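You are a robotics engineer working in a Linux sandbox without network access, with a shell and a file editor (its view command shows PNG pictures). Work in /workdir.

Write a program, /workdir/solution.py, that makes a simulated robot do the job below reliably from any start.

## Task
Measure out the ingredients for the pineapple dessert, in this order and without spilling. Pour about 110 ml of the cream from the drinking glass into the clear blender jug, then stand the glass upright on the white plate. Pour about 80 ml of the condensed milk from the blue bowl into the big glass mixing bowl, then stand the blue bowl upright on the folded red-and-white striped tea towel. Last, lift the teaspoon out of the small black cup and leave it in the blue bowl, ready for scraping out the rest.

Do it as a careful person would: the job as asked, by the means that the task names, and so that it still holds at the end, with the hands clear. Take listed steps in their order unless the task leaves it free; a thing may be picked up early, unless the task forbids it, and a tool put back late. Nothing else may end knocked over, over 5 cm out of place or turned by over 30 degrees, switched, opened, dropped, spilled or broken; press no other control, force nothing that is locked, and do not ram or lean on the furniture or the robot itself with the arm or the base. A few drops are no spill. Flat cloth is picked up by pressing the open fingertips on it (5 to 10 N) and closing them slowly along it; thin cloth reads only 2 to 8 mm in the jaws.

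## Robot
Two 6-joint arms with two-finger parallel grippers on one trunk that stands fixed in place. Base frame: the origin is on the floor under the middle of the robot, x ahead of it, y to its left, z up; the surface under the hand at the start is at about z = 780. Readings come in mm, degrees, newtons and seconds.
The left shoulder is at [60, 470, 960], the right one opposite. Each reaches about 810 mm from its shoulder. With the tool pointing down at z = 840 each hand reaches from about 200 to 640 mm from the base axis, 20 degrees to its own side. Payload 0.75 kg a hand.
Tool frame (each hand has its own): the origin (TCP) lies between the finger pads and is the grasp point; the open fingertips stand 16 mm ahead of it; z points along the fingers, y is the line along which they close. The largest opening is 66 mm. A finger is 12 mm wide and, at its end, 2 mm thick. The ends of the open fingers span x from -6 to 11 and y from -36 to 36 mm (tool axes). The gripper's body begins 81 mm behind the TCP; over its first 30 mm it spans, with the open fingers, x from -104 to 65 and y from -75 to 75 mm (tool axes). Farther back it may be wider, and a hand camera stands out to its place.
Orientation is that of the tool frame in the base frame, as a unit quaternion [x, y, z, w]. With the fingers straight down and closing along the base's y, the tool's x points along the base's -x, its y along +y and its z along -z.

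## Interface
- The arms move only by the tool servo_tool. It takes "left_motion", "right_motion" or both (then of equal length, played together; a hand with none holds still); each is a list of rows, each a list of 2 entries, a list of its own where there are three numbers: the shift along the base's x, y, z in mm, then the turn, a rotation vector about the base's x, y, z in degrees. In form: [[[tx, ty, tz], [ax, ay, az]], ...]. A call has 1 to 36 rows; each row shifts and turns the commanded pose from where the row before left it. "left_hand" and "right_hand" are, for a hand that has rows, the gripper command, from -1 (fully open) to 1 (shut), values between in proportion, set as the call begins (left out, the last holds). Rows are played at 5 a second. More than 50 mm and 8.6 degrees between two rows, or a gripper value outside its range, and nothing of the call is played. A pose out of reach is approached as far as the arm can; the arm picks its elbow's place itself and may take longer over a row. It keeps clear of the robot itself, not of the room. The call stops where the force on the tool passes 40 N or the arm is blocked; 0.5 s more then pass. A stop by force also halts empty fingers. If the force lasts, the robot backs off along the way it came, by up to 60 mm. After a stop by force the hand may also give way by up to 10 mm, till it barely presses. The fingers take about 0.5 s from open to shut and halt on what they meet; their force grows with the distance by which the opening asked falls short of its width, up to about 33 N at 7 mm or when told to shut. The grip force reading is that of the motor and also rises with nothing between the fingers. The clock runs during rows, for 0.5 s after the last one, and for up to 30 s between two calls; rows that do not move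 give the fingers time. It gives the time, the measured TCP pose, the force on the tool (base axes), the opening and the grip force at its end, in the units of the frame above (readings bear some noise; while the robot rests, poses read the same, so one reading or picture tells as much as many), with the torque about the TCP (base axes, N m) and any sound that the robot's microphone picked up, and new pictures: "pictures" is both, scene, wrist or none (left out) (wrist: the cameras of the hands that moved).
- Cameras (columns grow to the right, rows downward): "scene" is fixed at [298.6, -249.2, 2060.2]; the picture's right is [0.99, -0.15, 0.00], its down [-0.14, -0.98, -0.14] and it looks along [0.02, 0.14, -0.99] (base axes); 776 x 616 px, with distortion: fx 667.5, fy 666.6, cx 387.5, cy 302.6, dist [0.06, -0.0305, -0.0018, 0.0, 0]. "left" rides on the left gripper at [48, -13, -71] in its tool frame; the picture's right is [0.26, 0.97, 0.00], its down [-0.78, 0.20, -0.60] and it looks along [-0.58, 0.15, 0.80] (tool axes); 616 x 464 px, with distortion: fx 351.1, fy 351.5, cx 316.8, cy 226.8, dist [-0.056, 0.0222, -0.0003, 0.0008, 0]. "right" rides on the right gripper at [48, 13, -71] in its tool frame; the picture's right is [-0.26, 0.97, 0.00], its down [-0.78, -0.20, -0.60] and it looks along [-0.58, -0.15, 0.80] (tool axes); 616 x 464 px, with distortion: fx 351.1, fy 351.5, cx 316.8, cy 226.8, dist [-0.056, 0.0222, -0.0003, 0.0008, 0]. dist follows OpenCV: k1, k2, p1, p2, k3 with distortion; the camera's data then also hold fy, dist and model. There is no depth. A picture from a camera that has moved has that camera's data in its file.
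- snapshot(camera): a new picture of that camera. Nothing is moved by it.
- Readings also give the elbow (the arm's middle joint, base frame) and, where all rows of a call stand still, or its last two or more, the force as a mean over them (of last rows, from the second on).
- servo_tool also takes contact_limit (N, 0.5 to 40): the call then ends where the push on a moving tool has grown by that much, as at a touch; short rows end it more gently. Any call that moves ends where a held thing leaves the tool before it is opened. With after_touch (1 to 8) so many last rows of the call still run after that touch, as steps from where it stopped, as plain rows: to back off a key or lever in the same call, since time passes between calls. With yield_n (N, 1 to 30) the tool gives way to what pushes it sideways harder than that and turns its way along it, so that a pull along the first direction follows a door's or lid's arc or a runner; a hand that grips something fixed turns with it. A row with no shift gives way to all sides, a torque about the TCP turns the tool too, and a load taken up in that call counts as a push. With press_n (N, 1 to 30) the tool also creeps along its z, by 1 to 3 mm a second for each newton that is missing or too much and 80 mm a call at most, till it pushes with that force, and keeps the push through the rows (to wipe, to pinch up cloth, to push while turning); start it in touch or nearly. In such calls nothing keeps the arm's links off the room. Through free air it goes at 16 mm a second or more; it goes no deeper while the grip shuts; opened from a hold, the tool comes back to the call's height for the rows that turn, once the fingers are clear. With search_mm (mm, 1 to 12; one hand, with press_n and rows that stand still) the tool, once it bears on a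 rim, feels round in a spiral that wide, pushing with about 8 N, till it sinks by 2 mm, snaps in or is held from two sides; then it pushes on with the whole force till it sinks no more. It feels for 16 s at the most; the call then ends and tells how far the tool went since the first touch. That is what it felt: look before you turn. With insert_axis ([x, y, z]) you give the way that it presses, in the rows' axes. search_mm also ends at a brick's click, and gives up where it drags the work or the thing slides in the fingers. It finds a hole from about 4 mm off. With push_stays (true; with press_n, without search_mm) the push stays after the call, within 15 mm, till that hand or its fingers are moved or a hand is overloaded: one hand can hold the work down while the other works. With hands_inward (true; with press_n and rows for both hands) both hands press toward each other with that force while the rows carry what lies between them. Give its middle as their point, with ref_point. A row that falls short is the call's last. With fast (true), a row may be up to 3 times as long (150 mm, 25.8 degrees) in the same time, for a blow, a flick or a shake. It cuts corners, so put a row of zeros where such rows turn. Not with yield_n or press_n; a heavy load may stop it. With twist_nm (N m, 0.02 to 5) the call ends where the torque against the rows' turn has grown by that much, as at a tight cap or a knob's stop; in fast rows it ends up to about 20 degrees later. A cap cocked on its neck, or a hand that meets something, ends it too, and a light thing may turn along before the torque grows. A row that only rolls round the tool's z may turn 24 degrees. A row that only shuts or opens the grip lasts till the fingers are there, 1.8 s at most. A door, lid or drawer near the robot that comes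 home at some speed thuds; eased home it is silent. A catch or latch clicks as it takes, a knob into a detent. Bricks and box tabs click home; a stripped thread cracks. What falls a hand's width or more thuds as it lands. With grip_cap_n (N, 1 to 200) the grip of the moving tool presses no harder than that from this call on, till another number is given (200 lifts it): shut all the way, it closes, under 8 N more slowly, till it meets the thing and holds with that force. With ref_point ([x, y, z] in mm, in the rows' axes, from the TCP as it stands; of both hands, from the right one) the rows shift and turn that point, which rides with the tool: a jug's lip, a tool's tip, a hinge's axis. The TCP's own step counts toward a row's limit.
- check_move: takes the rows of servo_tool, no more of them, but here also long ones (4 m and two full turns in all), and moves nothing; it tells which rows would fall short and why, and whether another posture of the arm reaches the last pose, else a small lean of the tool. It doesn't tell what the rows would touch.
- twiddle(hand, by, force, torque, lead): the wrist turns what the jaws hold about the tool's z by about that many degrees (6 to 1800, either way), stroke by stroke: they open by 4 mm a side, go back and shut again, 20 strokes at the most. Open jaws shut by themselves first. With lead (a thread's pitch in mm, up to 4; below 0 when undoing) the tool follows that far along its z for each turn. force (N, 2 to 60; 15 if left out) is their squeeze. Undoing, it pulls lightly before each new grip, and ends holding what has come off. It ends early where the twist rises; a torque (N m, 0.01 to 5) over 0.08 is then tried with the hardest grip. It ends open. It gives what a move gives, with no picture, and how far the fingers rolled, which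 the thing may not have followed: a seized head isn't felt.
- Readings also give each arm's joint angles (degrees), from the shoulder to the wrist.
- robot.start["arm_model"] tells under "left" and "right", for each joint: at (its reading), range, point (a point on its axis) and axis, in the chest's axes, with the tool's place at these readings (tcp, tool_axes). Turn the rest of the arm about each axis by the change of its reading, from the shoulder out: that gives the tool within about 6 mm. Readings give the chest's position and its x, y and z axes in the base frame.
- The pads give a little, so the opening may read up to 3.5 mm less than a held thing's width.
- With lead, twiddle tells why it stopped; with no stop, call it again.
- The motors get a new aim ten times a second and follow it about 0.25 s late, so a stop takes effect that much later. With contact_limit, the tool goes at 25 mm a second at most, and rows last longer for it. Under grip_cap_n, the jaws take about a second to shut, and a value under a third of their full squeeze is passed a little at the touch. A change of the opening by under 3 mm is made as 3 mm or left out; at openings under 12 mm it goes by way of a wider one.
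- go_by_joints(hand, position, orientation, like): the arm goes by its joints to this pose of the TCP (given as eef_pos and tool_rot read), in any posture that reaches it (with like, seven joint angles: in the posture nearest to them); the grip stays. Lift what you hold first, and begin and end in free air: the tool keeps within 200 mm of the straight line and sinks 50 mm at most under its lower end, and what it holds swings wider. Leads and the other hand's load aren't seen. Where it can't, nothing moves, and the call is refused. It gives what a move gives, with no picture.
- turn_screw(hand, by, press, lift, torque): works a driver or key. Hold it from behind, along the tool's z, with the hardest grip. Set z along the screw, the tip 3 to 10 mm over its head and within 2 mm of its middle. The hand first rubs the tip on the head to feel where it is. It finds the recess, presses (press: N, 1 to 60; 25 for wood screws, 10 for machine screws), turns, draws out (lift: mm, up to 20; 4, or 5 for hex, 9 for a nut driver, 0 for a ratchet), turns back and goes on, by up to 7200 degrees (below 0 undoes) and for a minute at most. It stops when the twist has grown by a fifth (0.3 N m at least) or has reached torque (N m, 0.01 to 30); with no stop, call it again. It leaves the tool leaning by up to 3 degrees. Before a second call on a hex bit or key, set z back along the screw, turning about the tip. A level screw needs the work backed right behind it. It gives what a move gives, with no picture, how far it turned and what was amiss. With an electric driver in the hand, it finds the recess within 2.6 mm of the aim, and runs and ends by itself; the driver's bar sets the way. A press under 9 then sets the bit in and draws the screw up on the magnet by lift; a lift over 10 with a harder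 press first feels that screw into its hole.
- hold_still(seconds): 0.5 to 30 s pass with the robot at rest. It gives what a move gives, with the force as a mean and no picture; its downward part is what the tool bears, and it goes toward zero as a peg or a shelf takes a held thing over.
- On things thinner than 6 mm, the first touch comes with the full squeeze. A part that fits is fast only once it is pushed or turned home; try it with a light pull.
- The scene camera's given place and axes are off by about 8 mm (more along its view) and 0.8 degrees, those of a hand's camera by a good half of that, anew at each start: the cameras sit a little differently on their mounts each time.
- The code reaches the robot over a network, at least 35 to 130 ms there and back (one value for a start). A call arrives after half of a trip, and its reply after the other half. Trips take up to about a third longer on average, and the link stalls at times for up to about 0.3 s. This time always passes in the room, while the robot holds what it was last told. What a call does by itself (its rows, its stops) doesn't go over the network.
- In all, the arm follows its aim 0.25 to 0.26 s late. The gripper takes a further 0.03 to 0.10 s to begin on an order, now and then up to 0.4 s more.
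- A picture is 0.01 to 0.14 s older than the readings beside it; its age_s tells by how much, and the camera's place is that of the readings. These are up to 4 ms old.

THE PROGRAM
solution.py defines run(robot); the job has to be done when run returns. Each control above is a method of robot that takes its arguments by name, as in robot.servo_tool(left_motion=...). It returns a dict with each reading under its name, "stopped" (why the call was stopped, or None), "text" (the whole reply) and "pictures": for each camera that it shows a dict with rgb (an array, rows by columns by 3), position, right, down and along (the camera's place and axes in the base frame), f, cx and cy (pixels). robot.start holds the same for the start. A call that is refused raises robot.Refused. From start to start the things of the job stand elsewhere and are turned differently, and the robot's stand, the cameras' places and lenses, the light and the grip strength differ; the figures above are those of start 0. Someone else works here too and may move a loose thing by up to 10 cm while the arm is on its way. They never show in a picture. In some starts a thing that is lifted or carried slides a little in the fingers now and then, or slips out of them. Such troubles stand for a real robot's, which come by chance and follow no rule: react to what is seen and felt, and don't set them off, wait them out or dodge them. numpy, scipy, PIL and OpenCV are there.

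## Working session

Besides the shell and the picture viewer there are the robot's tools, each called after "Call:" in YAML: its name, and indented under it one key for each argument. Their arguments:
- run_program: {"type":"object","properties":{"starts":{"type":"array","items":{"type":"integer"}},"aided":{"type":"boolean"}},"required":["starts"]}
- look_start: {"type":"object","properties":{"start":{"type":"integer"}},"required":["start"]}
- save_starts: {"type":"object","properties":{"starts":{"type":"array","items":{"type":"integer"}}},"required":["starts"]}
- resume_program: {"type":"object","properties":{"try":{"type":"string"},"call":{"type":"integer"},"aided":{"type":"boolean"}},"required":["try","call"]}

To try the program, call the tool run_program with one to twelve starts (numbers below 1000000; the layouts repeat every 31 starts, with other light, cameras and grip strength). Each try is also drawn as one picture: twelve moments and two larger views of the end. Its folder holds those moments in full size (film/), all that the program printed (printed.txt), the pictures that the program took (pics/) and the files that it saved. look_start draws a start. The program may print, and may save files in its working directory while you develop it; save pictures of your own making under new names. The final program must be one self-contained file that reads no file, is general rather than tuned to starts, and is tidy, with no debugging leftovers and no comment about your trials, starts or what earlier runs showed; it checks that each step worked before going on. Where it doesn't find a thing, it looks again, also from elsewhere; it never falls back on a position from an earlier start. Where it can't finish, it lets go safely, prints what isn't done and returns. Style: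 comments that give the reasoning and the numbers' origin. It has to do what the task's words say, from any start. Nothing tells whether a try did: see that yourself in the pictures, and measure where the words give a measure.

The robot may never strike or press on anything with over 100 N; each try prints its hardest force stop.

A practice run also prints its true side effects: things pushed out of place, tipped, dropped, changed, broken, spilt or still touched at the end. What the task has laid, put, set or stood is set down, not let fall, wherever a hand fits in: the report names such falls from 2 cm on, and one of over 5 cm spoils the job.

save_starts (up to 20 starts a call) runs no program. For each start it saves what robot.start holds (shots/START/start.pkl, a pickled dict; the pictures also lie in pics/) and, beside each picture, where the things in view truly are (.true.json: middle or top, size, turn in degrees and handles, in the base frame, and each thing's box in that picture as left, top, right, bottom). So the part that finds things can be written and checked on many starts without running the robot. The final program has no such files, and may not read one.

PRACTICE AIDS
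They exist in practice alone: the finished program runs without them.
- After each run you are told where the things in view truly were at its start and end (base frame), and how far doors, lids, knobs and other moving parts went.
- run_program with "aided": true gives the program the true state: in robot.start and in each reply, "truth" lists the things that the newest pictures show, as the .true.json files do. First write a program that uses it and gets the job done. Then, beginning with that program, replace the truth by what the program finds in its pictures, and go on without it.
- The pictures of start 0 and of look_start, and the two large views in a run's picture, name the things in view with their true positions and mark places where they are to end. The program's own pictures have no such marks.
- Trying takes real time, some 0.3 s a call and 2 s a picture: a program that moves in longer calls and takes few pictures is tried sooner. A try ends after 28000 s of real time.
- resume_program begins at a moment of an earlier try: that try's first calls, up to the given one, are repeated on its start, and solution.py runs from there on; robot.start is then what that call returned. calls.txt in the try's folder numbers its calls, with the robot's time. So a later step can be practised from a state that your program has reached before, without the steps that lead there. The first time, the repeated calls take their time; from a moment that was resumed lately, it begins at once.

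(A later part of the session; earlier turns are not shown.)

Call:
run_program:
  starts: [1]
  aided: true

```text
start 1: the program ran to its end; ended at 15 s after 10 calls; force stops 0; side effects: none; picture: runs/004_start1/film.png
truly, at the start (base frame, mm): drinking glass middle [527.0, -309.0, 826.0], turned 6.0 degrees; blender jug middle [430.0, -60.0, 891.0], turned -90.0 degrees; side plate middle [304.0, -320.0, 790.0], turned -179.0 degrees; blue bowl middle [460.0, 110.0, 811.0], turned -90.0 degrees; glass mixing bowl middle [460.0, 310.0, 830.0], turned -90.0 degrees; folded tea towel middle [290.0, 100.0, 788.0], turned -90.0 degrees; teaspoon middle [592.0, 124.0, 834.0], turned -75.0 degrees; filler cap middle [320.0, 700.0, 801.0], turned -90.0 degrees; blender lid middle [320.0, 700.0, 792.0], turned -90.0 degrees
truly, at the end (base frame, mm): drinking glass middle [527.0, -309.0, 826.0], turned 6.0 degrees; blender jug middle [430.0, -60.0, 891.0], turned -90.0 degrees; side plate middle [304.0, -320.0, 790.0], turned -179.0 degrees; blue bowl middle [460.0, 110.0, 811.0], turned -90.0 degrees; glass mixing bowl middle [460.0, 310.0, 830.0], turned -90.0 degrees; folded tea towel middle [290.0, 100.0, 788.0], turned -90.0 degrees; teaspoon middle [592.0, 124.0, 834.0], turned -75.0 degrees; small black cup middle [598.0, 95.0, 808.0], turned -90.0 degrees; blender speed dial middle [607.0, -91.0, 857.0], turned to 0.0 degrees (shut 0.0, open 135.0); pineapple piece middle [699.0, 163.0, 814.0], turned 79.0 degrees; pineapple piece middle [710.0, 143.0, 815.0], turned 48.0 degrees; pineapple piece middle [708.0, 151.0, 806.0], turned 66.0 degrees; pulse button middle [613.0, -96.0, 818.0], slid to -0.0 (shut 0.0, open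 3.0); pineapple piece middle [717.0, 168.0, 814.0], turned 66.0 degrees; pineapple piece middle [730.0, 149.0, 814.0], turned -24.0 degrees; pineapple piece middle [726.0, 142.0, 806.0], turned -31.0 degrees
truly, parts that move: blender speed dial turns from 0 (shut) to 135 (open) degrees: 0 at the start, 0 to 0 on the way, 0 at the end; pulse button slides from 0 (shut) to 3 (open) mm: -0 at the start, -0 to -0 on the way, -0 at the end
[23.0, 8.5, 0.0, 81.5, -0.1, 90.4, 23.0]
right_elbow: [154.9, -430.0, 1248.1]
right joints allow a turn about the tool's z of: [150.0, -190.0]
chest position: [0.1, -0.0, 960.1]
chest axes: [[1.0, 0.0, 0.0], [0.0, 1.0, 0.0], [0.0, 0.0, 1.0]]
right t 3.0 cmd [ 467. -309.  950.] err [-4.6  1.2  0.5] [ 0.   -0.34  0.  ] F [0.1, 1.1, 4.9] w 66.1 None q [22.0, 16.8, 0.0, 88.6, -0.1, 74.3, 22.0]
right t 3.9 cmd [ 467. -309.  950.] err [-4.   1.3 -1. ] [ 0.   -0.34  0.  ] F [0.5, 1.2, 6.5] w 66.1 None q [22.0, 17.0, 0.0, 88.7, -0.1, 74.1, 22.0]
right t 4.9 cmd [ 507. -309.  930.] err [-5.3  0.7 -3.7] [-0.11 -0.11  0.  ] F [-16.7, -5.6, -2.9] w 66.1 None q [20.1, 25.1, 0.0, 80.4, -0.1, 74.5, 20.2]
right t 6.8 cmd [ 507. -309.  930.] err [-3.1  0.1 -3.9] [-0.34  0.11  0.  ] F [-14.5, -5.7, -2.1] w 0.0 None q [20.0, 25.6, 0.0, 79.6, -0.2, 75.0, 20.0]
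right t 8.1 cmd [ 427. -309.  950.] err [ -0.1  -2.7 -13.6] [-1.03  1.83  0.  ] F [15.7, 5.5, 0.8] w 65.8 None q [23.4, 12.9, 0.0, 97.3, -0.2, 71.9, 23.4]
right t 9.9 cmd [ 397. -339.  870.] err [-2.4 -2.2 -8.5] [-0.9   0.95 -0.61] F [11.0, 5.5, -4.8] w 65.8 None q [29.5, 1.9, 0.0, 136.2, -45.2, 21.7, 69.3]
left t 12.4 cmd [ 390.  150. 1050.] err [-1.4  2.  -4.7] [0.34 0.46 0.  ] F [-12.4, 13.9, -8.3] w 66.1 None q [44.1, 20.4, 0.0, 65.0, 0.0, 95.2, 44.0]
left t 13.9 cmd [410. 110. 930.] err [-1.1  0.8 -0.2] [ 0.23 -0.23  0.11] F [1.7, -1.0, 4.6] w 66.1 None q [46.0, 31.1, 0.0, 69.7, -0.3, 79.2, 46.1]
left t 15.4 cmd [540. 110. 950.] err [-30.3   0.9 -19.6] [1.15 1.03 0.11] F [3.8, -3.2, 2.1] w 66.1 None q [38.7, 60.6, 0.0, 14.9, -0.3, 106.1, 38.7]
time_s: 15.4
left_eef_pos: [509.7, 110.9, 930.4]
left_tool_rot: [-0.001, 1.0, 0.01, -0.009]
left_ft_force: [3.8, -3.2, 2.1]
left_wrist_torque: [0.21, 0.26, 0.02]
left_width: 66.1
left_gripper_force: 0.0
left_joint angles: [38.7, 60.6, 0.0, 14.9, -0.3, 106.1, 38.7]
left_elbow: [286.9, 287.9, 1055.1]
left hand out of reach, approached as far as the arm can: row 4 (row 4: the arm is stretched; short by 27.0 mm and 0.0 degrees)
right_eef_pos: [394.0, -341.0, 861.3]
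right_tool_rot: [0.0, 0.965, -0.009, 0.26]
right_ft_force: [8.1, 4.8, -4.3]
right_wrist_torque: [-0.2, 0.13, -0.22]
right_width: 65.8
right_gripper_force: 0.1
right_joint angles: [29.6, 1.8, 0.0, 136.5, -45.8, 21.6, 69.6]
right_elbow: [120.1, -435.9, 1257.8]
left joints allow a turn about the tool's z of: [210.0, -130.0]
chest position: [0.1, -0.0, 960.1]
chest axes: [[1.0, 0.0, 0.0], [0.0, 1.0, 0.0], [0.0, 0.0, 1.0]]
```

```bash
cd /workdir; ls runs/004_start1 runs/004_start1/*/; head -c 4000 runs/004_start1/printed.txt; cat runs/004_start1/calls.txt | cut -c1-200
cat > dev/sheet.py <<'E'
import sys, numpy as np, cv2, glob, os
# usage: sheet.py out cols scale files...
out=sys.argv[1]; cols=int(sys.argv[2]); sc=float(sys.argv[3]); fs=sys.argv[4:]
ims=[]
for f in fs:
    im=cv2.imread(f); im=cv2.resize(im,(int(616*sc),int(464*sc)),interpolation=cv2.INTER_AREA if sc<1 else cv2.INTER_CUBIC)
    cv2.putText(im,os.path.basename(f)[:-4],(5,18),0,0.55,(0,0,255),2); ims.append(im)
while len(ims)%cols: ims.append(ims[0]*0)
cv2.imwrite(out,np.vstack([np.hstack(ims[i:i+cols]) for i in range(0,len(ims),cols)]),[cv2.IMWRITE_JPEG_QUALITY,92])
E
python3 dev/sheet.py dev/s.jpg 3 1 $(ls runs/004_start1/pics/*.png | grep -v 000_)
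```

```text
runs/004_start1:
calls.txt
film
film.png
pics
printed.txt
solution.py

runs/004_start1/film/:
00_0s.png
01_0s.png
02_7s.png
03_7s.png
04_7s.png
05_12s.png
06_12s.png
07_15s.png
08_15s.png
09_15s.png
10_15s.png
11_15s.png

runs/004_start1/pics/:
000_left.json
000_left.png
000_right.json
000_right.png
000_scene.json
000_scene.png
001_right.json
001_right.png
002_right.json
002_right.png
004_right.json
004_right.png
005_right.json
005_right.png
008_right.json
008_right.png
009_left.json
009_left.png
011_left.json
011_left.png
012_left.json
012_left.png
012_scene.json
012_scene.png
[{'name': 'drinking glass', 'centre': [527.0, -309.0, 826.0], 'size': [79.0, 79.0, 92.0], 'yaw': 6.0, 'tilt': 0, 'foot_top_z': [780.0, 872.0]}, {'name': 'blender jug', 'centre': [430.0, -60.0, 891.0], 'size': [207.0, 150.0, 221.0], 'yaw': -90.0, 'tilt': 0, 'foot_top_z': [780.0, 1001.0], 'handles': [[430.0, 31.0, 935.0]]}, {'name': 'side plate', 'centre': [304.0, -320.0, 790.0], 'size': [200.0, 197.0, 20.0], 'yaw': -179.0, 'tilt': 0, 'foot_top_z': [780.0, 800.0]}, {'name': 'blue bowl', 'centre': [460.0, 110.0, 811.0], 'size': [134.0, 132.0, 61.0], 'yaw': -90.0, 'tilt': 0, 'foot_top_z': [780.0, 841.0]}, {'name': 'glass mixing bowl', 'centre': [460.0, 310.0, 830.0], 'size': [230.0, 230.0, 101.0], 'yaw': -90.0, 'tilt': 0, 'foot_top_z': [780.0, 881.0]}, {'name': 'folded tea towel', 'centre': [290.0, 100.0, 788.0], 'size': [158.0, 164.0, 17.0], 'yaw': -90.0, 'tilt': 0, 'foot_top_z': [779.0, 797.0]}, {'name': 'teaspoon', 'centre': [592.0, 124.0, 834.0], 'size': [140.0, 29.0, 14.0], 'yaw': -75.0, 'tilt': 45, 'foot_top_z': [778.0, 889.0], 'handles': [[588.0, 137.0, 847.0]]}, {'name': 'filler cap', 'centre': [320.0, 700.0, 801.0], 'size': [74.0, 74.0, 41.0], 'yaw': -90.0, 'tilt': 0, 'foot_top_z':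 [781.0, 822.0]}, {'name': 'blender lid', 'centre': [320.0, 700.0, 792.0], 'size': [158.0, 154.0, 24.0], 'yaw': -90.0, 'tilt': 0, 'foot_top_z': [780.0, 803.0]}]
['Refused', 'start']
right t 1.8 cmd [ 437. -309. 1050.] err [-7.1 -4.2 -2.1] [-0.34  0.34 -0.11] F [-12.1, -5.4, -3.7] w 66.1 None q [23.0, 8.5, 0.0, 81.5, -0.1, 90.4, 23.0]
time_s: 1.8
left_eef_pos: [300.2, 470.3, 1158.0]
left_tool_rot: [0.001, 1.0, -0.001, -0.003]
left_ft_force: [-1.1, -0.8, -2.4]
left_wrist_torque: [0.08, 0.02, 0.02]
left_width: 66.1
left_gripper_force: 0.0
left_joint angles: [-0.1, -19.3, 0.0, 90.8, 0.1, 108.9, -0.2]
left_elbow: [16.9, 470.1, 1263.0]
right_eef_pos: [429.9, -313.2, 1047.9]
right_tool_rot: [0.001, 1.0, -0.003, -0.003]
right_ft_force: [-12.1, -5.4, -3.7]
right_wrist_torque: [-0.1, 0.48, 0.01]
right_width: 66.1
right_gripper_force: 0.1
right_joint angles: [23.0, 8.5, 0.0, 81.5, -0.1, 90.4, 23.0]
right_elbow: [154.9, -430.0, 1248.1]
right joints allow a turn about the tool's z of: [150.0, -190.0]
chest position: [0.1, -0.0, 960.1]
chest axes: [[1.0, 0.0, 0.0], [0.0, 1.0, 0.0], [0.0, 0.0, 1.0]]
right t 3.0 cmd [ 467. -309.  950.] err [-4.6  1.2  0.5] [ 0.   -0.34  0.  ] F [0.1, 1.1, 4.9] w 66.1 None q [22.0, 16.8, 0.0, 88.6, -0.1, 74.3, 22.0]
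right t 3.9 cmd [ 467. -309.  950.] err [-4.   1.3 -1. ] [ 0.   -0.34  0.  ] F [0.5, 1.2, 6.5] w 66.1 None q [22.0, 17.0, 0.0, 88.7, -0.1, 74.1, 22.0]
right t 4.9 cmd [ 507. -309.  930.] err [-5.3  0.7 -3.7] [-0.11 -0.11  0.  ] F [-16.7, -5.6, -2.9] w 66.1 None q [20.1, 25.1, 0.0, 80.4, -0.1, 74.5, 20.2]
right t 6.8 cmd [ 507. -309.  930.] err [-3.1  0.1 -3.9] [-0.34  0.11  0.  ] F [-14.5, -5.7, -2.1] w 0.0 None q [20.0, 25.6, 0.0, 79.6, -0.2, 75.0, 20.0]
right t 8.1 cmd [ 427. -309.  950.] err [ -0.1  -2.7 -13.6] [-1.03  1.83  0.  ] F [15.7, 5.5, 0.8] w 65.8 None q [23.4, 12.9, 0.0, 97.3, -0.2, 71.9, 23.4]
right t 9.9 cmd [ 397. -339.  870.] err [-2.4 -2.2 -8.5] [-0.9   0.95 -0.61] F [11.0, 5.5, -4.8] w 65.8 None q [29.5, 1.9, 0.0, 136.2, -45.2, 21.7, 69.3]
left t 12.4 cmd [ 390.  150. 1050.] err [-1.4  2.  -4.7] [0.34 0.46 0.  ] F [-12.4, 13.9, -8.3] w 66.1 None q [44.1, 20.4, 0.0, 65.0, 0.0, 95.2, 44.0]
left t 13.9 cmd [410. 110. 930.] err [-1.1  0.8 -0.2] [ 0.23 -0.23  0.11] F [1.7, -1.0, 4.6] w 66.1 None q [46.0, 31.1, 0.0, 69.7, -0.3, 79.2, 46.1]
left t 15.4 cmd [540. 110. 950.] err [-30.3   0.9 -19.6] [1.15 1.03 0.11] F [3.8, -3.2, 2.1] w 66.1 None q [38.7, 60.6, 0.0, 14.9, -0.3, 106.1, 38.7]
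time_s: 15.4
left_eef_pos: [509.7, 110.9, 930.4]
left_tool_rot: [-0.001, 1.0, 0.01, -0.009]
left_ft_force: [3.8, -3.2, 2.1]
left_wrist_torque: [0.21, 0.26, 0.02]
left_width: 66.1
left_gripper_force: 0.0
left_joint angles: [38.7, 60.6, 0.0, 14.9, -0.3, 106.1, 38.7]
left_elbow: [286.9, 287.9, 1055.1]
left hand out of reach,1 1.8 s servo_tool
2 3.0 s servo_tool
3 3.9 s servo_tool
4 4.9 s servo_tool
5 6.8 s servo_tool
6 8.1 s servo_tool
7 9.9 s servo_tool
8 12.4 s servo_tool
9 13.9 s servo_tool
10 15.4 s servo_tool
```

View /workdir/dev/s.jpg

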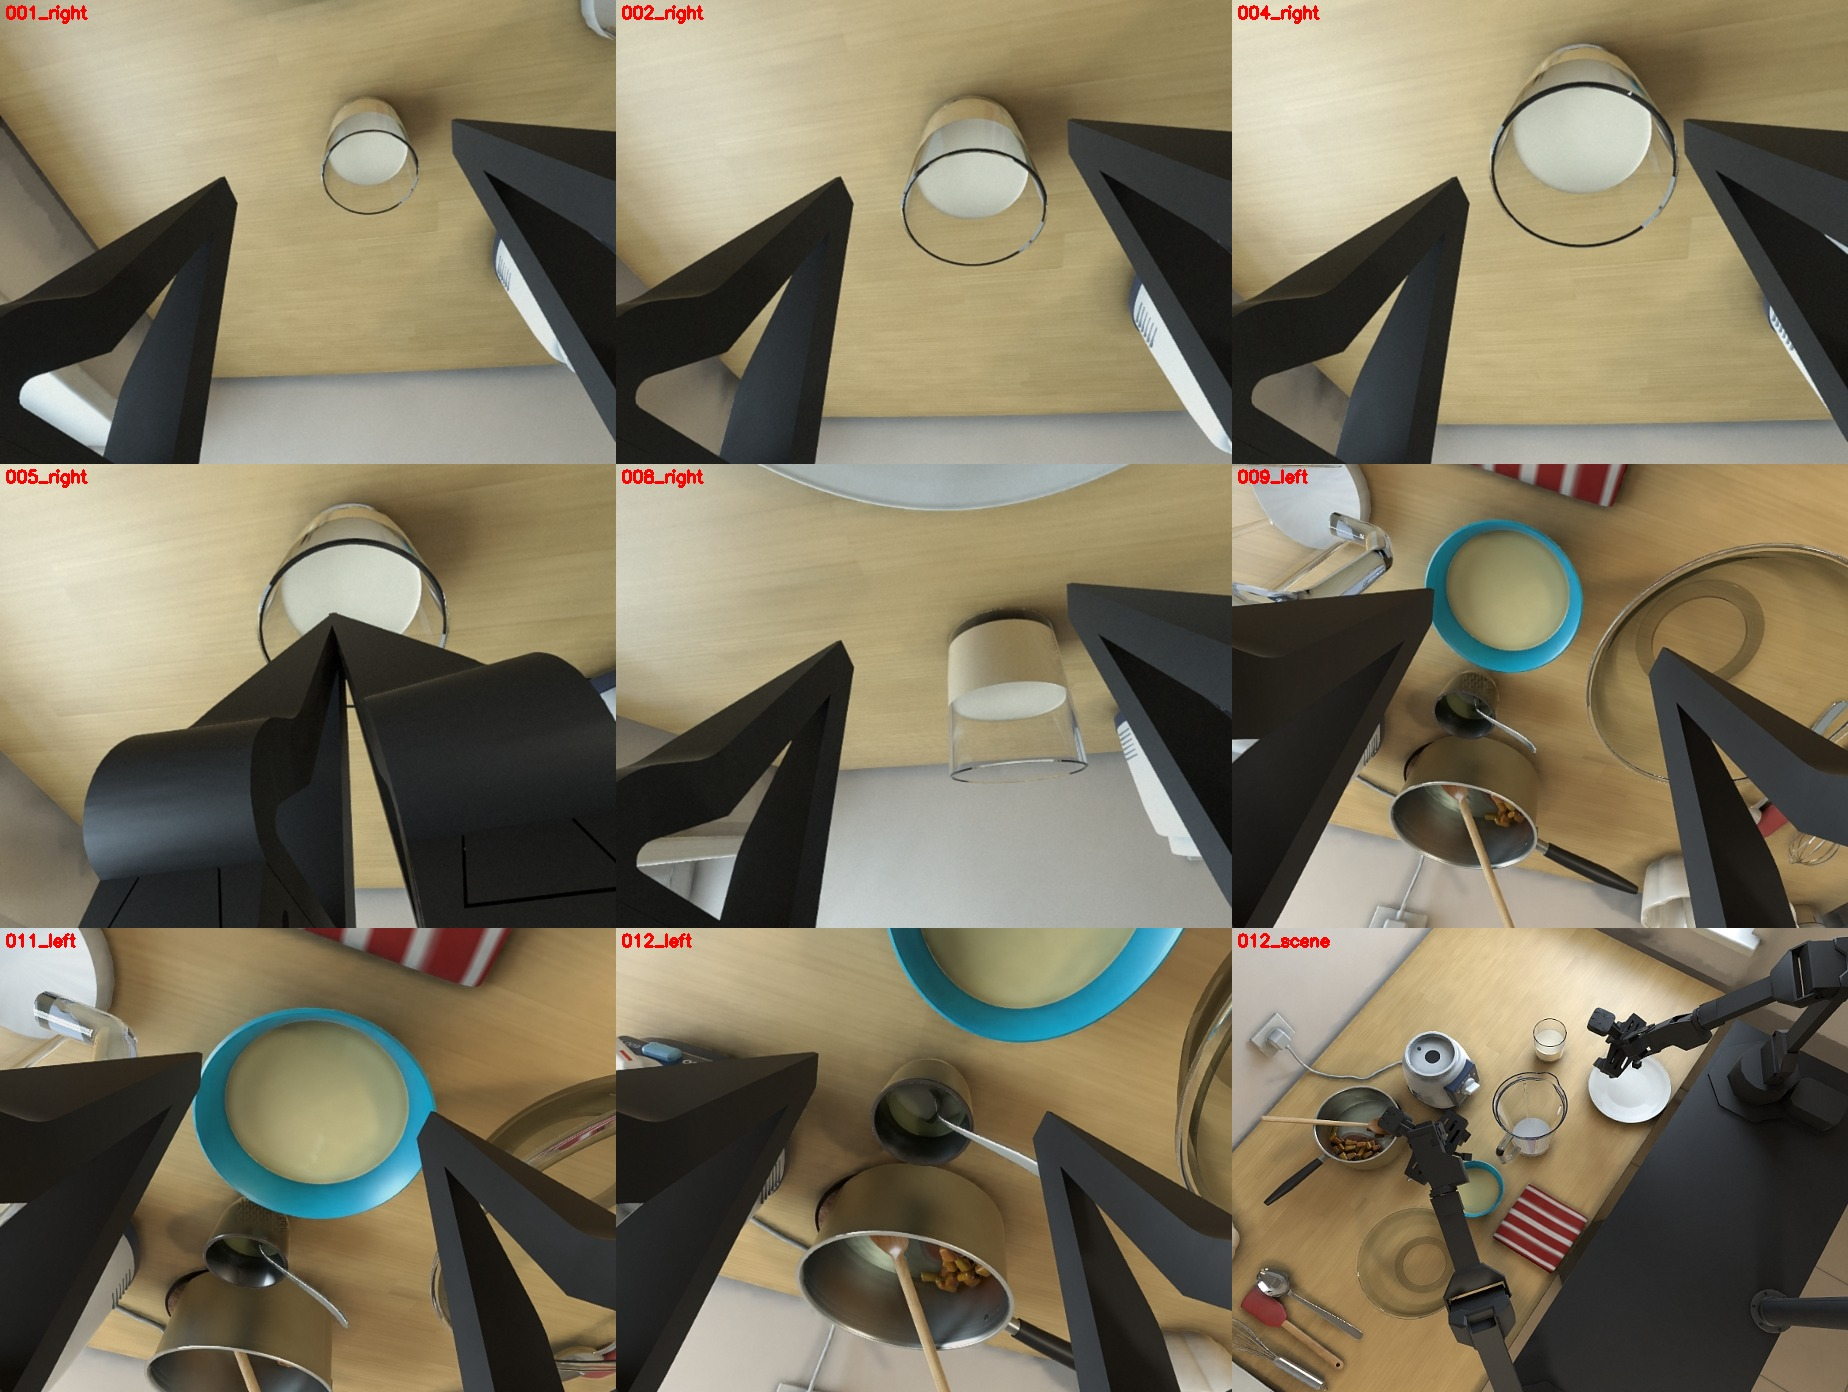

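```bash
cd /workdir; cat > dev/cams.py <<'E'
import pickle, numpy as np, cv2
from scipy.spatial.transform import Rotation as Rot
np.set_printoptions(precision=2, suppress=True, linewidth=200)
ims=[]
for s in range(0,40):
    d=pickle.load(open(f'shots/{s}/start.pkl','rb'))
    p=d['pictures']['right']; R=Rot.from_quat(d['right_tool_rot']).as_matrix()
    sc=d['pictures']['scene']
    if s<16: print(s,R.T@(p['position']-d['right_eef_pos']),R.T@p['along'],R.T@p['right'],p['f'],p['cx'],p['cy'],p['rgb'].shape[:2],p['dist'][:2],'| scene',sc['position'],sc['along'],sc['f'],sc['rgb'].shape[:2], d['chest position'])
    if s<12: ims.append(cv2.resize(d['pictures']['left']['rgb'],(462,348)))
cv2.imwrite('dev/s.jpg',np.vstack([np.hstack(ims[i:i+4]) for i in range(0,12,4)])[...,::-1])
E
python3 dev/cams.py
```

```text
0 [ 48.71  12.17 -71.68] [-0.58 -0.15  0.8 ] [-0.26  0.97 -0.  ] 351.1 316.8 226.8 (464, 616) [-0.06  0.02] | scene [ 298.6 -249.2 2060.2] [ 0.02  0.14 -0.99] 667.5 (616, 776) [-0.1, 0.0, 960.2]
1 [ 48.44  13.15 -71.68] [-0.58 -0.15  0.8 ] [-0.26  0.97  0.  ] 351.1 316.8 226.8 (464, 616) [-0.06  0.02] | scene [ 195.6  242.9 1970.3] [ 0.16 -0.23 -0.96] 663.7 (616, 776) [0.1, -0.0, 960.1]
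2 [ 48.38  11.96 -71.74] [-0.58 -0.15  0.8 ] [-0.25  0.97 -0.  ] 351.1 316.8 226.8 (464, 616) [-0.06  0.02] | scene [ 269.9 -105.7 1980.3] [ 0.08  0.11 -0.99] 828.5 (616, 776) [-0.1, 0.1, 959.9]
3 [ 48.7   13.   -71.71] [-0.58 -0.15  0.8 ] [-0.26  0.97 -0.  ] 351.1 316.8 226.8 (464, 616) [-0.06  0.02] | scene [ 668.7 -189.7 2008.9] [-0.33  0.09 -0.94] 750.2 (616, 776) [-0.0, -0.0, 960.1]
4 [ 48.18  13.15 -71.89] [-0.58 -0.15  0.8 ] [-0.26  0.97  0.  ] 351.1 316.8 226.8 (464, 616) [-0.06  0.02] | scene [ 156.4 -218.9 1984.1] [ 0.19  0.15 -0.97] 830.9 (616, 776) [-0.0, 0.0, 960.0]
5 [ 47.77  12.33 -71.52] [-0.58 -0.15  0.8 ] [-0.26  0.97  0.  ] 351.1 316.8 226.8 (464, 616) [-0.06  0.02] | scene [ 495.9 -124.  2092.1] [-0.1   0.05 -0.99] 722.7 (616, 776) [-0.1, 0.0, 960.0]
6 [ 47.41  11.95 -71.99] [-0.57 -0.15  0.8 ] [-0.26  0.97  0.  ] 351.1 316.8 226.8 (464, 616) [-0.06  0.02] | scene [ 478.9 -346.4 2050.6] [-0.09  0.18 -0.98] 678.0 (616, 776) [0.0, -0.0, 960.1]
7 [ 48.33  12.2  -71.81] [-0.58 -0.15  0.8 ] [-0.26  0.97  0.  ] 351.1 316.8 226.8 (464, 616) [-0.06  0.02] | scene [   9.9   34.3 1964.7] [ 0.31 -0.03 -0.95] 557.8 (616, 776) [-0.1, -0.1, 960.0]
8 [ 47.71  13.34 -71.99] [-0.58 -0.15  0.8 ] [-0.26  0.97  0.  ] 351.1 316.8 226.8 (464, 616) [-0.06  0.02] | scene [ 458.4  275.1 2035.7] [-0.11 -0.24 -0.96] 779.5 (616, 776) [-0.1, -0.2, 960.1]
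9 [ 47.87  12.82 -71.86] [-0.58 -0.15  0.8 ] [-0.25  0.97 -0.  ] 351.1 316.8 226.8 (464, 616) [-0.06  0.02] | scene [ 432.6  353.3 2008.4] [-0.09 -0.3  -0.95] 704.4 (616, 776) [0.0, 0.0, 960.0]
10 [ 47.76  13.75 -71.79] [-0.58 -0.15  0.8 ] [-0.26  0.97  0.  ] 351.1 316.8 226.8 (464, 616) [-0.06  0.02] | scene [ 121.2 -375.4 2015. ] [ 0.21  0.26 -0.94] 808.9 (616, 776) [-0.0, -0.0, 959.8]
11 [ 48.16  12.1  -71.81] [-0.58 -0.15  0.8 ] [-0.26  0.97 -0.  ] 351.1 316.8 226.8 (464, 616) [-0.06  0.02] | scene [ 447.   237.2 2032. ] [-0.09 -0.2  -0.98] 680.0 (616, 776) [-0.1, -0.2, 959.9]
12 [ 48.05  13.65 -71.85] [-0.58 -0.15  0.8 ] [-0.26  0.97 -0.  ] 351.1 316.8 226.8 (464, 616) [-0.06  0.02] | scene [  67.9   38.1 1995.9] [ 0.23  0.05 -0.97] 681.0 (616, 776) [0.1, -0.1, 960.1]
13 [ 47.63  12.16 -72.  ] [-0.58 -0.15  0.8 ] [-0.26  0.97  0.  ] 351.1 316.8 226.8 (464, 616) [-0.06  0.02] | scene [ 267.2  -24.2 2100.7] [ 0.03 -0.01 -1.  ] 801.7 (616, 776) [0.0, 0.0, 960.0]
14 [ 48.11  12.18 -71.84] [-0.58 -0.16  0.8 ] [-0.26  0.97  0.  ] 351.1 316.8 226.8 (464, 616) [-0.06  0.02] | scene [ 487.7 -157.5 2029.1] [-0.13  0.08 -0.99] 755.5 (616, 776) [0.1, 0.0, 959.9]
15 [ 48.97  12.65 -71.89] [-0.58 -0.15  0.8 ] [-0.25  0.97  0.  ] 351.1 316.8 226.8 (464, 616) [-0.06  0.02] | scene [ 356.8   87.  2078.3] [-0.05 -0.08 -1.  ] 744.7 (616, 776) [-0.1, 0.0, 960.0]
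```

View /workdir/dev/s.jpg

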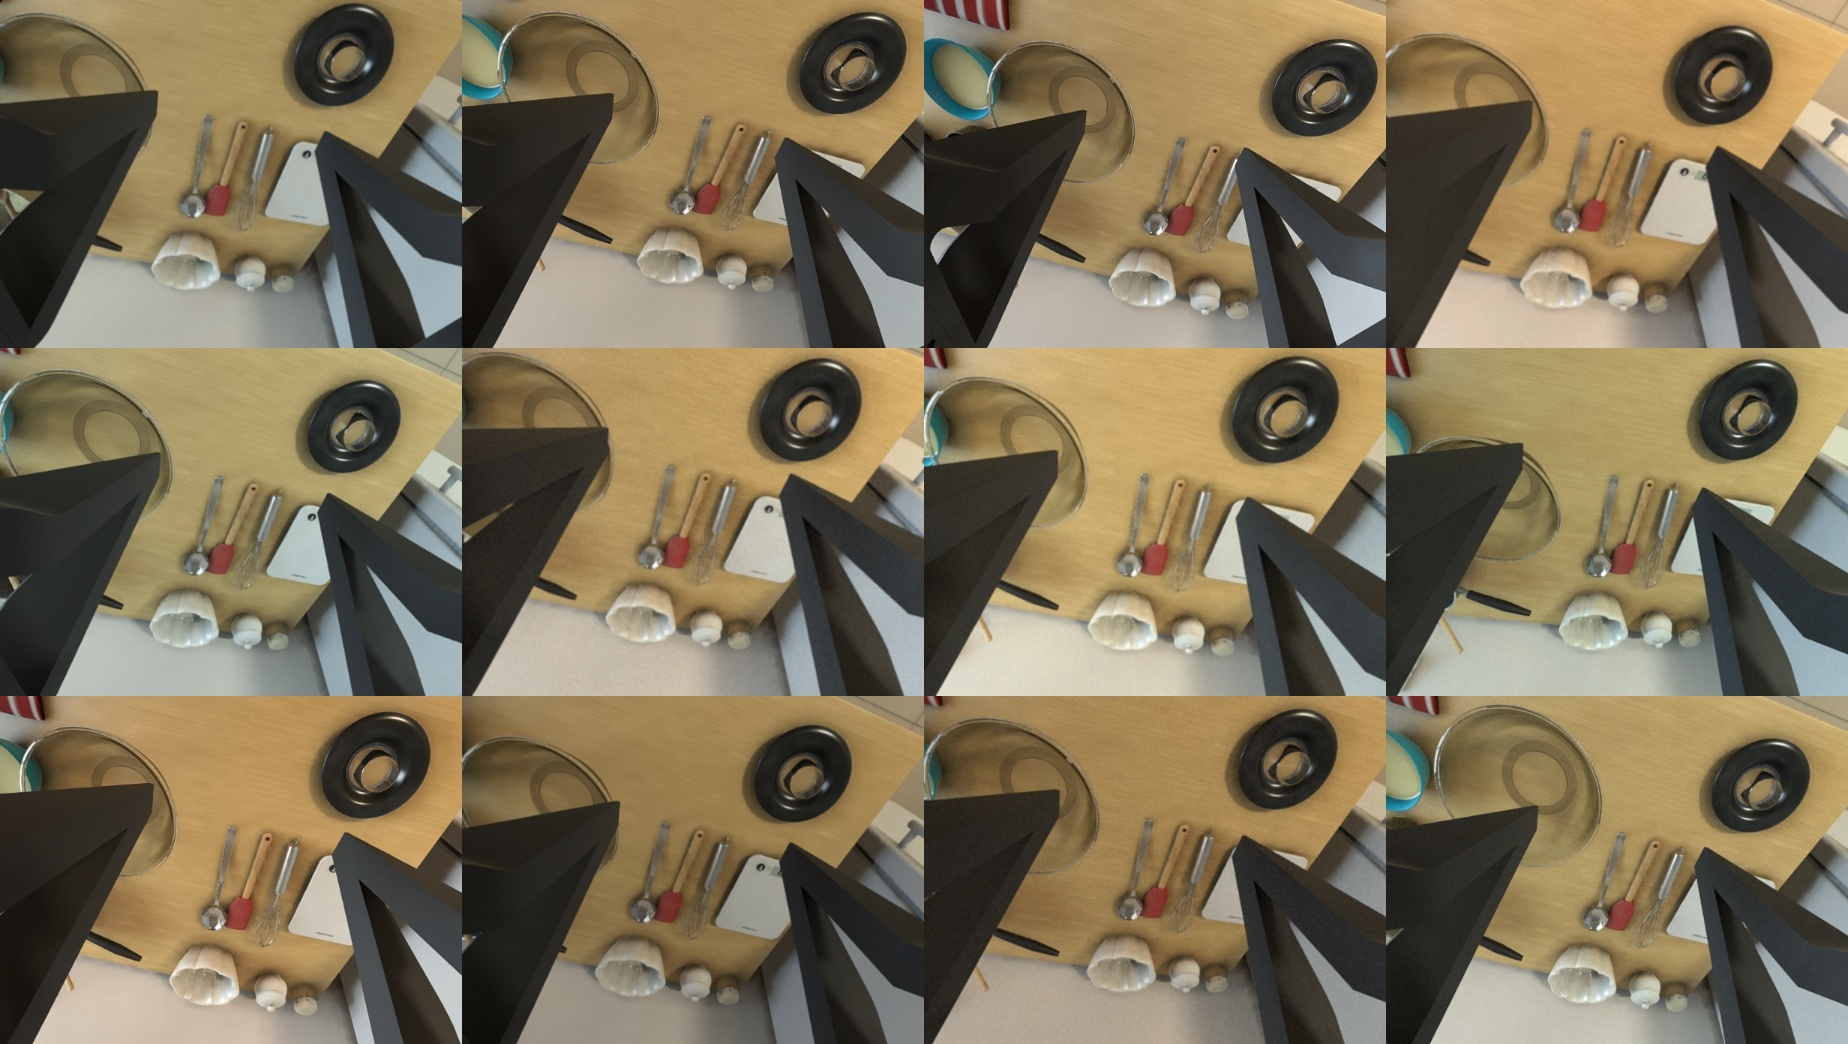

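```bash
cd /workdir; cat > dev/kin.py <<'E'
import numpy as np
from scipy.spatial.transform import Rotation as Rot
np.set_printoptions(precision=1, suppress=True, linewidth=200)
def rot(ax,deg): return Rot.from_rotvec(np.array(ax,float)/np.linalg.norm(ax)*deg,degrees=True).as_matrix()
X,Y,Z=np.eye(3)
UP,FORE,HAND=305.9,300.,200.
LO=np.array([-175,-104,2,-175,-105,-175.]);HI=np.array([175,70,178,175,126,175.])
def ik(side,p,R):
    sh=np.array([60,470 if side=='left' else -470,960.])
    w=p-HAND*R[:,2]-sh
    d=np.linalg.norm(w)
    if d>UP+FORE-1: return None,UP+FORE-d
    q1=np.degrees(np.arctan2(w[1],w[0])); el=np.degrees(np.arcsin(w[2]/d))
    a=np.degrees(np.arccos((UP**2+d*d-FORE**2)/(2*UP*d))); b=np.degrees(np.arccos((FORE**2+d*d-UP**2)/(2*FORE*d)))
    q2=90-el-a-11.31; e=el-b; q4=90-q2-e
    M=(rot(Z,q1)@rot(Y,-e)).T@np.column_stack([R[:,2],R[:,1],-R[:,0]])
    q5,q6,q7=Rot.from_matrix(M).as_euler('XYX',degrees=True)
    return np.array([q1,q2,q4,q5,q6,q7]),UP+FORE-d
def grip(radius,depth,sy,slant,flare=0):
    # tool pose in vessel frame (origin rim centre, x towards lip). sy: sign of tool y along +x
    R=np.column_stack([np.cross(sy*X,-Z),sy*X,-Z])
    R=rot(Y,-flare)@R@rot(Y,slant)   # slant>0: camera swings up over the rim
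    return np.array([-radius,0,0])+rot(Y,-flare)@np.array([0,0,-depth]),R
E
cat > dev/feas.py <<'E'
from kin import *
print(ik('right',np.array([394,-341,861.3]),Rot.from_quat([0,0.965,-0.009,0.26]).as_matrix()))
for sy in (1,-1):
  for slant in (-30,0,20,30,40):
    gp,gR=grip(38.5,5,sy,slant)
    print('sy',sy,'slant',slant,'cam in vessel',gp+gR@[48,13,-71])
    for jug in ([430,-78],[462,-183],[340,-98]):
      o=''
      for yaw in range(-180,180,20):
        qs=[];m=1e9
        for th in (0,20,40,50,60,70,80):
            RV=rot(Z,yaw)@rot(Y,th); u=rot(Z,yaw)@X
            h=np.interp(th,[0,40,60,80],[110,60,40,30])
            lip=np.array([*jug,1001+h])-u*25
            c=lip-RV@[38.5,0,0]
            q,mm=ik('right',c+RV@gp,RV@gR); m=min(m,mm)
            qs.append(q)
        if m>15:
            qs=np.array(qs); qs[:,3:]=np.unwrap(qs[:,3:],period=360,axis=0)
            if (qs>LO+5).all() and (qs<HI-5).all() and qs[:,4].min()>15: o+=f' {yaw}(m{m:.0f} q6>{qs[:,4].min():.0f} q7 {qs[0,5]:.0f}..{qs[-1,5]:.0f})'
      print('   ',jug,o)
E
cd dev; python3 feas.py
```

```text
(array([ 29.6,   1.7, 136.6, -45.8,  21.5,  69.7]), np.float64(327.34658392460096))
sy 1 slant -30 cam in vessel [-25.5  77.1  32.5]
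    [430, -78]  100(m20 q6>71 q7 36..6) 120(m73 q6>68 q7 8..15) 140(m48 q6>60 q7 -17..19)
    [462, -183]  100(m90 q6>65 q7 20..19) 120(m98 q6>64 q7 -9..22) 140(m62 q6>48 q7 -32..26) 160(m21 q6>26 q7 -48..35)
    [340, -98]  -180(m39 q6>23 q7 -53..38) 100(m70 q6>71 q7 45..20) 120(m121 q6>64 q7 15..23) 140(m115 q6>61 q7 -13..25) 160(m79 q6>45 q7 -36..28)
sy 1 slant 0 cam in vessel [-25.5  48.   66. ]
    [430, -78] 
    [462, -183] 
    [340, -98]  140(m21 q6>102 q7 -9..14)
sy 1 slant 20 cam in vessel [-25.5  20.8  78.1]
    [430, -78] 
    [462, -183]  -20(m36 q6>80 q7 152..169)
    [340, -98] 
sy 1 slant 30 cam in vessel [-25.5   6.1  80.5]
    [430, -78]  -20(m55 q6>68 q7 163..167)
    [462, -183]  -20(m67 q6>68 q7 147..163)
    [340, -98]  0(m85 q6>68 q7 144..159)
sy 1 slant 40 cam in vessel [-25.5  -8.9  80.2]
    [430, -78]  -20(m89 q6>53 q7 159..161) 0(m34 q6>64 q7 127..169)
    [462, -183]  -20(m99 q6>56 q7 140..158)
    [340, -98]  0(m117 q6>58 q7 136..155)
sy -1 slant -30 cam in vessel [-51.5 -77.1  32.5]
    [430, -78]  -60(m22 q6>47 q7 30..-23) -40(m59 q6>66 q7 10..-18) -20(m55 q6>68 q7 -17..-13)
    [462, -183]  -80(m40 q6>36 q7 42..-29) -60(m79 q6>56 q7 22..-24) -40(m109 q6>65 q7 -4..-21) -20(m67 q6>68 q7 -33..-17)
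    [340, -98]  -80(m26 q6>16 q7 56..-47) -60(m67 q6>39 q7 42..-30) -40(m105 q6>57 q7 21..-26) -20(m132 q6>63 q7 -6..-24) 0(m85 q6>68 q7 -36..-21)
sy -1 slant 0 cam in vessel [-51.5 -48.   66. ]
    [430, -78] 
    [462, -183] 
    [340, -98] 
sy -1 slant 20 cam in vessel [-51.5 -20.8  78.1]
    [430, -78] 
    [462, -183]  100(m58 q6>79 q7 -164..-166)
    [340, -98]  120(m90 q6>77 q7 -167..-161)
sy -1 slant 30 cam in vessel [-51.5  -6.1  80.5]
    [430, -78] 
    [462, -183]  100(m90 q6>65 q7 -160..-161)
    [340, -98]  100(m70 q6>71 q7 -135..-160) 120(m121 q6>64 q7 -165..-157)
sy -1 slant 40 cam in vessel [-51.5   8.9  80.2]
    [430, -78]  100(m52 q6>59 q7 -137..-165)
    [462, -183]  80(m69 q6>64 q7 -123..-160) 100(m123 q6>52 q7 -155..-156)
    [340, -98]  -160(m16 q6>19 q7 112..-45) 100(m100 q6>62 q7 -126..-156) 120(m155 q6>50 q7 -160..-153)
```

```bash
cd /workdir; cat > dev/base1.py <<'E'
import numpy as np, cv2, pickle, time
from scipy.spatial.transform import Rotation as Rot
np.set_printoptions(precision=1, suppress=True, linewidth=200)
X,Y,Z=np.eye(3)
def rot(ax,deg): return Rot.from_rotvec(np.array(ax,float)/np.linalg.norm(ax)*deg,degrees=True).as_matrix()
def rv(R): return Rot.from_matrix(R).as_rotvec(degrees=True)
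UP,FORE,HAND=305.9,300.,200.
LO=np.array([-175,-104,2,-175,-105,-175.]);HI=np.array([175,70,178,175,126,175.])
def shoulder(side): return np.array([60,470 if side=='left' else -470,960.])
def ik(side,p,R):
    w=p-HAND*R[:,2]-shoulder(side)
    d=np.linalg.norm(w)
    if d>UP+FORE-1: return None
    q1=np.degrees(np.arctan2(w[1],w[0])); el=np.degrees(np.arcsin(w[2]/d))
    a=np.degrees(np.arccos((UP**2+d*d-FORE**2)/(2*UP*d))); b=np.degrees(np.arccos((FORE**2+d*d-UP**2)/(2*FORE*d)))
    q2=90-el-a-11.31; e=el-b; q4=90-q2-e
    M=(rot(Z,q1)@rot(Y,-e)).T@np.column_stack([R[:,2],R[:,1],-R[:,0]])
    return np.array([q1,q2,q4,*Rot.from_matrix(M).as_euler('XYX',degrees=True)])
def fk(side,q):
    R0=rot(Z,q[0]); R1=R0@rot(Y,q[1]+q[2]-90)
    w=shoulder(side)+R0@rot(Y,q[1]+11.31)@Z*UP+R1@X*FORE
    M=R1@rot(X,q[3])@rot(Y,q[4])@rot(X,q[5])
    return w+M[:,0]*HAND,np.column_stack([-M[:,2],M[:,1],M[:,0]])
def grip(radius,depth,sy,slant,flare=0):
    R=np.column_stack([np.cross(sy*X,-Z),sy*X,-Z])
    R=rot(Y,-flare)@R@rot(Y,slant)
    return np.array([-radius,0,0])+rot(Y,-flare)@np.array([0,0,-depth]),R
LOG=[]
def save():
    pickle.dump(LOG,open('log.pkl','wb'))
class Arm:
    def __init__(s, robot, side):
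        s.robot=robot; s.side=side; s.take(robot.start); s.cp=s.p.copy(); s.cR=s.R.copy()
        s.bias=np.zeros(3)
    def take(s,r):
        s.r=r; s.p=np.array(r[s.side+'_eef_pos']); s.R=Rot.from_quat(r[s.side+'_tool_rot']).as_matrix()
    def play(s,poses,hand=None,still=0,tag='',**kw):
        rows=[]
        for p,R in poses:
            rows.append([list(p-s.cp),list(rv(R@s.cR.T))]); s.cp=np.array(p,float); s.cR=R
        rows+=[[[0,0,0],[0,0,0]]]*still
        while rows:
            a={s.side+'_motion':rows[:36]}; rows=rows[36:]
            if hand is not None: a[s.side+'_hand']=hand
            k=dict(kw)
            if rows: k.pop('pictures',None)
            r=s.robot.servo_tool(**a,**k)
            if r['stopped']: break
        s.take(r)
        print(len(LOG),tag,s.side,'t',r['time_s'],'cmd',s.cp,'err',s.p-s.cp,rv(s.R@s.cR.T),'F',r[s.side+'_ft_force'],'w',r[s.side+'_width'],r[s.side+'_gripper_force'],r['stopped'] or '')
        for l in r['text'].split('\n'):
            if 'reach' in l or 'sound' in l or 'hear' in l: print('    ',l)
        LOG.append(dict(r,tag=tag,cmd=(s.cp,s.cR)))
        if r['stopped']: print(r['text']); s.cp=s.p.copy(); s.cR=s.R.copy()
        return r
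    def move(s,p,R=None,step=30,turn=6,**kw):
        R=s.cR if R is None else R
        d=np.array(p,float)-s.cp; w=rv(R@s.cR.T)
        n=int(max(1,np.ceil(np.linalg.norm(d)/step),np.ceil(np.linalg.norm(w)/turn)))
        return s.play([(s.cp+d*i/n,Rot.from_rotvec(w*i/n,degrees=True).as_matrix()@s.cR) for i in range(1,n+1)],**kw)
    def settle(s,p,R,n=2,**kw):
        s.move(p,R,**({} if n else kw))
        for i in range(n):
            s.move(s.cp+p-s.p,R@s.R.T@s.cR,still=1,**(kw if i==n-1 else {}))
    def swing(s,p,R,**kw):
        q0=ik(s.side,s.cp,s.cR); q1=ik(s.side,np.array(p,float),R)
        print('swing',q0,q1)
        n=int(np.ceil(max(np.abs(q1-q0).sum()/7,np.linalg.norm(p-s.cp)/30)))
        return s.play([fk(s.side,q0+(q1-q0)*i/n) for i in range(1,n+1)],**kw)
    def shot(s,cam,tag=''):
        r=s.robot.snapshot(camera=cam); print(len(LOG),tag,'snap',cam); LOG.append(dict(r,tag=tag)); return r
def look_at(side,target,campos,up):
    # tool pose that puts the camera at campos looking at target
    sg=1 if side=='right' else -1
    C=np.array([[-.2588*sg,.9659,0],[-.7752,-.2077*sg,-.5966],[-.5763,-.1544*sg,.8025]]).T
    a=np.array(target,float)-campos; a/=np.linalg.norm(a)
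    dn=np.array(up,float)-a*(a@up); dn/=np.linalg.norm(dn)
    R=np.column_stack([np.cross(dn,a),dn,a])@C.T
    R=Rot.from_matrix(R).as_matrix()
    return campos-R@[48,13*sg,-71.7],R
E
cat dev/base1.py > solution.py; cat >> solution.py <<'E'
def run(robot):
    T={t['name']:t for t in robot.start['truth']}
    A=Arm(robot,'right'); L=Arm(robot,'left')
    g=np.array(T['drinking glass']['centre']); g[2]=872
    gp,gR=grip(38.5,7,-1,35)
    RV=rot(Z,85)
    p,R=g+RV@gp,RV@gR
    A.swing(p+[-30,0,200],R,pictures='both',tag='high')
    A.move(p+[0,0,90],R,pictures='wrist',tag='mid')
    A.settle(p+[0,0,35],R,pictures='wrist',hand=0,tag='low')
    A.settle(p,R,pictures='wrist',tag='in')
    A.move(A.cp,hand=1,still=5,pictures='wrist',tag='shut')
    print(A.r['truth'][0])
    A.move(A.cp+[0,0,30],step=10,pictures='wrist',tag='lift')
    print(A.r['truth'][0],A.p,rv(A.R@R.T))
    A.move(A.cp+[-30,-30,200],step=20,pictures='both',tag='up')
    print(A.r['truth'][0],A.p,rv(A.R@R.T))
    jug=np.array([430,-78.])
    yaw=105
    def pose(th):
        RV=rot(Z,yaw)@rot(Y,th); u=rot(Z,yaw)@X
        h=np.interp(th,[0,40,60,80],[120,65,45,35])
        lip=np.array([*jug,1001+h])-u*25
        c=lip-RV@[38.5,0,0]
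        return c+RV@gp,RV@gR
    A.move(*pose(0),step=20,turn=4,pictures='both',tag='over')
    L.swing(*look_at('left',[430,-110,1050],np.array([250,60,1130.]),Z),pictures='wrist',tag='watch')
    th=0
    for t in (20,35,45,50,55,60,65):
        A.play([pose(a) for a in np.arange(th+1,t+.1,1)],still=10,pictures='wrist',tag='tilt%d'%t); th=t
        print(A.r['truth'][0],A.p,rv(A.R@pose(t)[1].T))
        A.shot('left')
    A.play([pose(a) for a in np.linspace(th,0,20)],still=3,pictures='both',tag='back')
    print(A.r['truth'][0])
    A.shot('left')
    save()
E
```

```text
(no output)
```

Call:
run_program:
  starts: [1]
  aided: true

```text
start 1: the program ran to its end; ended at 70 s after 30 calls; force stops 0; side effects: cream glass is still touched; picture: runs/005_start1/film.png
truly, at the start (base frame, mm): drinking glass middle [527.0, -309.0, 826.0], turned 6.0 degrees; blender jug middle [430.0, -60.0, 891.0], turned -90.0 degrees; side plate middle [304.0, -320.0, 790.0], turned -179.0 degrees; blue bowl middle [460.0, 110.0, 811.0], turned -90.0 degrees; glass mixing bowl middle [460.0, 310.0, 830.0], turned -90.0 degrees; folded tea towel middle [290.0, 100.0, 788.0], turned -90.0 degrees; teaspoon middle [592.0, 124.0, 834.0], turned -75.0 degrees; filler cap middle [320.0, 700.0, 801.0], turned -90.0 degrees; blender lid middle [320.0, 700.0, 792.0], turned -90.0 degrees
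truly, at the end (base frame, mm): drinking glass middle [459.0, -142.0, 1048.0], turned 24.0 degrees; blender jug middle [424.0, -43.0, 894.0], turned -90.0 degrees; side plate middle [304.0, -320.0, 790.0], turned -179.0 degrees; blue bowl middle [460.0, 110.0, 811.0], turned -90.0 degrees; glass mixing bowl middle [460.0, 310.0, 830.0], turned -90.0 degrees; folded tea towel middle [290.0, 100.0, 788.0], turned -90.0 degrees; teaspoon middle [592.0, 124.0, 834.0], turned -75.0 degrees; blender speed dial middle [607.0, -91.0, 857.0], turned to 0.0 degrees (shut 0.0, open 135.0); jug safety pin middle [733.0, -91.0, 919.0], slid to -0.0 (shut 0.0, open 5.0); blender base middle [695.0, -91.0, 857.0], turned -90.0 degrees; small black cup middle [598.0, 95.0, 808.0], turned -90.0 degrees
truly, parts that move: blender speed dial turns from 0 (shut) to 135 (open) degrees: 0 at the start, 0 to 0 on the way, 0 at the end; pulse button slides from 0 (shut) to 3 (open) mm: -0 at the start, -0 to -0 on the way, -0 at the end; jug safety pin slides from 0 (shut) to 5 (open) mm: -0 at the start, -0 to -0 on the way, -0 at the end
174.4 1113.3] err [-2.1  0.8 -7.6] [-0.7  2.1 -0.4] F [-9.4, -14.5, -9.5] w 5.5 22.4 
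{'name': 'drinking glass', 'centre': [457.0, -157.0, 1060.0], 'size': [79.0, 79.0, 92.0], 'yaw': 25.0, 'tilt': 28, 'foot_top_z': [999.0, 1120.0]} [ 453.7 -173.6 1105.7] [-0.7  2.1 -0.4]
14  snap left
15 tilt35 right t 44.5 cmd [ 453.8 -167.  1111.3] err [-2.5  1.6 -7.7] [-0.8  2.  -0.5] F [-9.6, -14.7, -9.4] w 5.5 22.9 
{'name': 'drinking glass', 'centre': [458.0, -160.0, 1058.0], 'size': [79.0, 79.0, 92.0], 'yaw': 25.0, 'tilt': 43, 'foot_top_z': [998.0, 1119.0]} [ 451.3 -165.4 1103.6] [-0.8  2.  -0.5]
16  snap left
17 tilt45 right t 49.3 cmd [ 451.8 -159.5 1110.5] err [-1.2  0.8 -7.7] [-0.9  1.8 -0.6] F [-8.2, -15.2, -9.1] w 5.5 23.2 
{'name': 'drinking glass', 'centre': [459.0, -161.0, 1059.0], 'size': [79.0, 79.0, 92.0], 'yaw': 25.0, 'tilt': 52, 'foot_top_z': [999.0, 1120.0]} [ 450.6 -158.7 1102.8] [-0.9  1.8 -0.6]
18  snap left
19 tilt50 right t 53.1 cmd [ 450.7 -155.1 1110.5] err [-1.5  1.3 -8.4] [-0.3  1.9 -0.6] F [-7.3, -14.9, -6.8] w 5.5 22.7 
{'name': 'drinking glass', 'centre': [458.0, -159.0, 1060.0], 'size': [79.0, 79.0, 92.0], 'yaw': 25.0, 'tilt': 56, 'foot_top_z': [1000.0, 1119.0]} [ 449.2 -153.8 1102.1] [-0.3  1.9 -0.6]
20  snap left
21 tilt55 right t 56.9 cmd [ 449.4 -150.3 1110.1] err [-0.6  0.9 -7.7] [-0.4  1.6 -0.7] F [-8.5, -17.1, -7.7] w 5.5 23.1 
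{'name': 'drinking glass', 'centre': [459.0, -158.0, 1062.0], 'size': [79.0, 79.0, 92.0], 'yaw': 24.0, 'tilt': 61, 'foot_top_z': [1003.0, 1120.0]} [ 448.8 -149.4 1102.4] [-0.4  1.6 -0.7]
22  snap left
23 tilt60 right t 60.6 cmd [ 448.  -145.2 1109.2] err [-0.2  0.9 -8. ] [-0.7  1.7 -0.9] F [-8.3, -18.0, -7.7] w 5.5 22.8 
{'name': 'drinking glass', 'centre': [458.0, -156.0, 1063.0], 'size': [79.0, 79.0, 92.0], 'yaw': 24.0, 'tilt': 66, 'foot_top_z': [1006.0, 1120.0]} [ 447.8 -144.3 1101.2] [-0.7  1.7 -0.9]
24  snap left
25 tilt65 right t 64.4 cmd [ 446.5 -139.7 1110.3] err [-0.6  0.7 -7.5] [-0.5  1.3 -0.9] F [-6.8, -15.6, -5.2] w 5.5 23.2 
{'name': 'drinking glass', 'centre': [457.0, -154.0, 1067.0], 'size': [79.0, 79.0, 92.0], 'yaw': 24.0, 'tilt': 71, 'foot_top_z': [1012.0, 1121.0]} [ 445.9 -139.  1102.8] [-0.5  1.3 -0.9]
26  snap left
27 back right t 69.8 cmd [ 456.4 -176.5 1114. ] err [  3.2   4.3 -22.2] [-3.  3. -0.] F [16.7, 14.8, 5.1] w 5.5 23.6 
{'name': 'drinking glass', 'centre': [459.0, -142.0, 1048.0], 'size': [79.0, 79.0, 92.0], 'yaw': 24.0, 'tilt': 12, 'foot_top_z': [992.0, 1103.0]}
28  snap left
```

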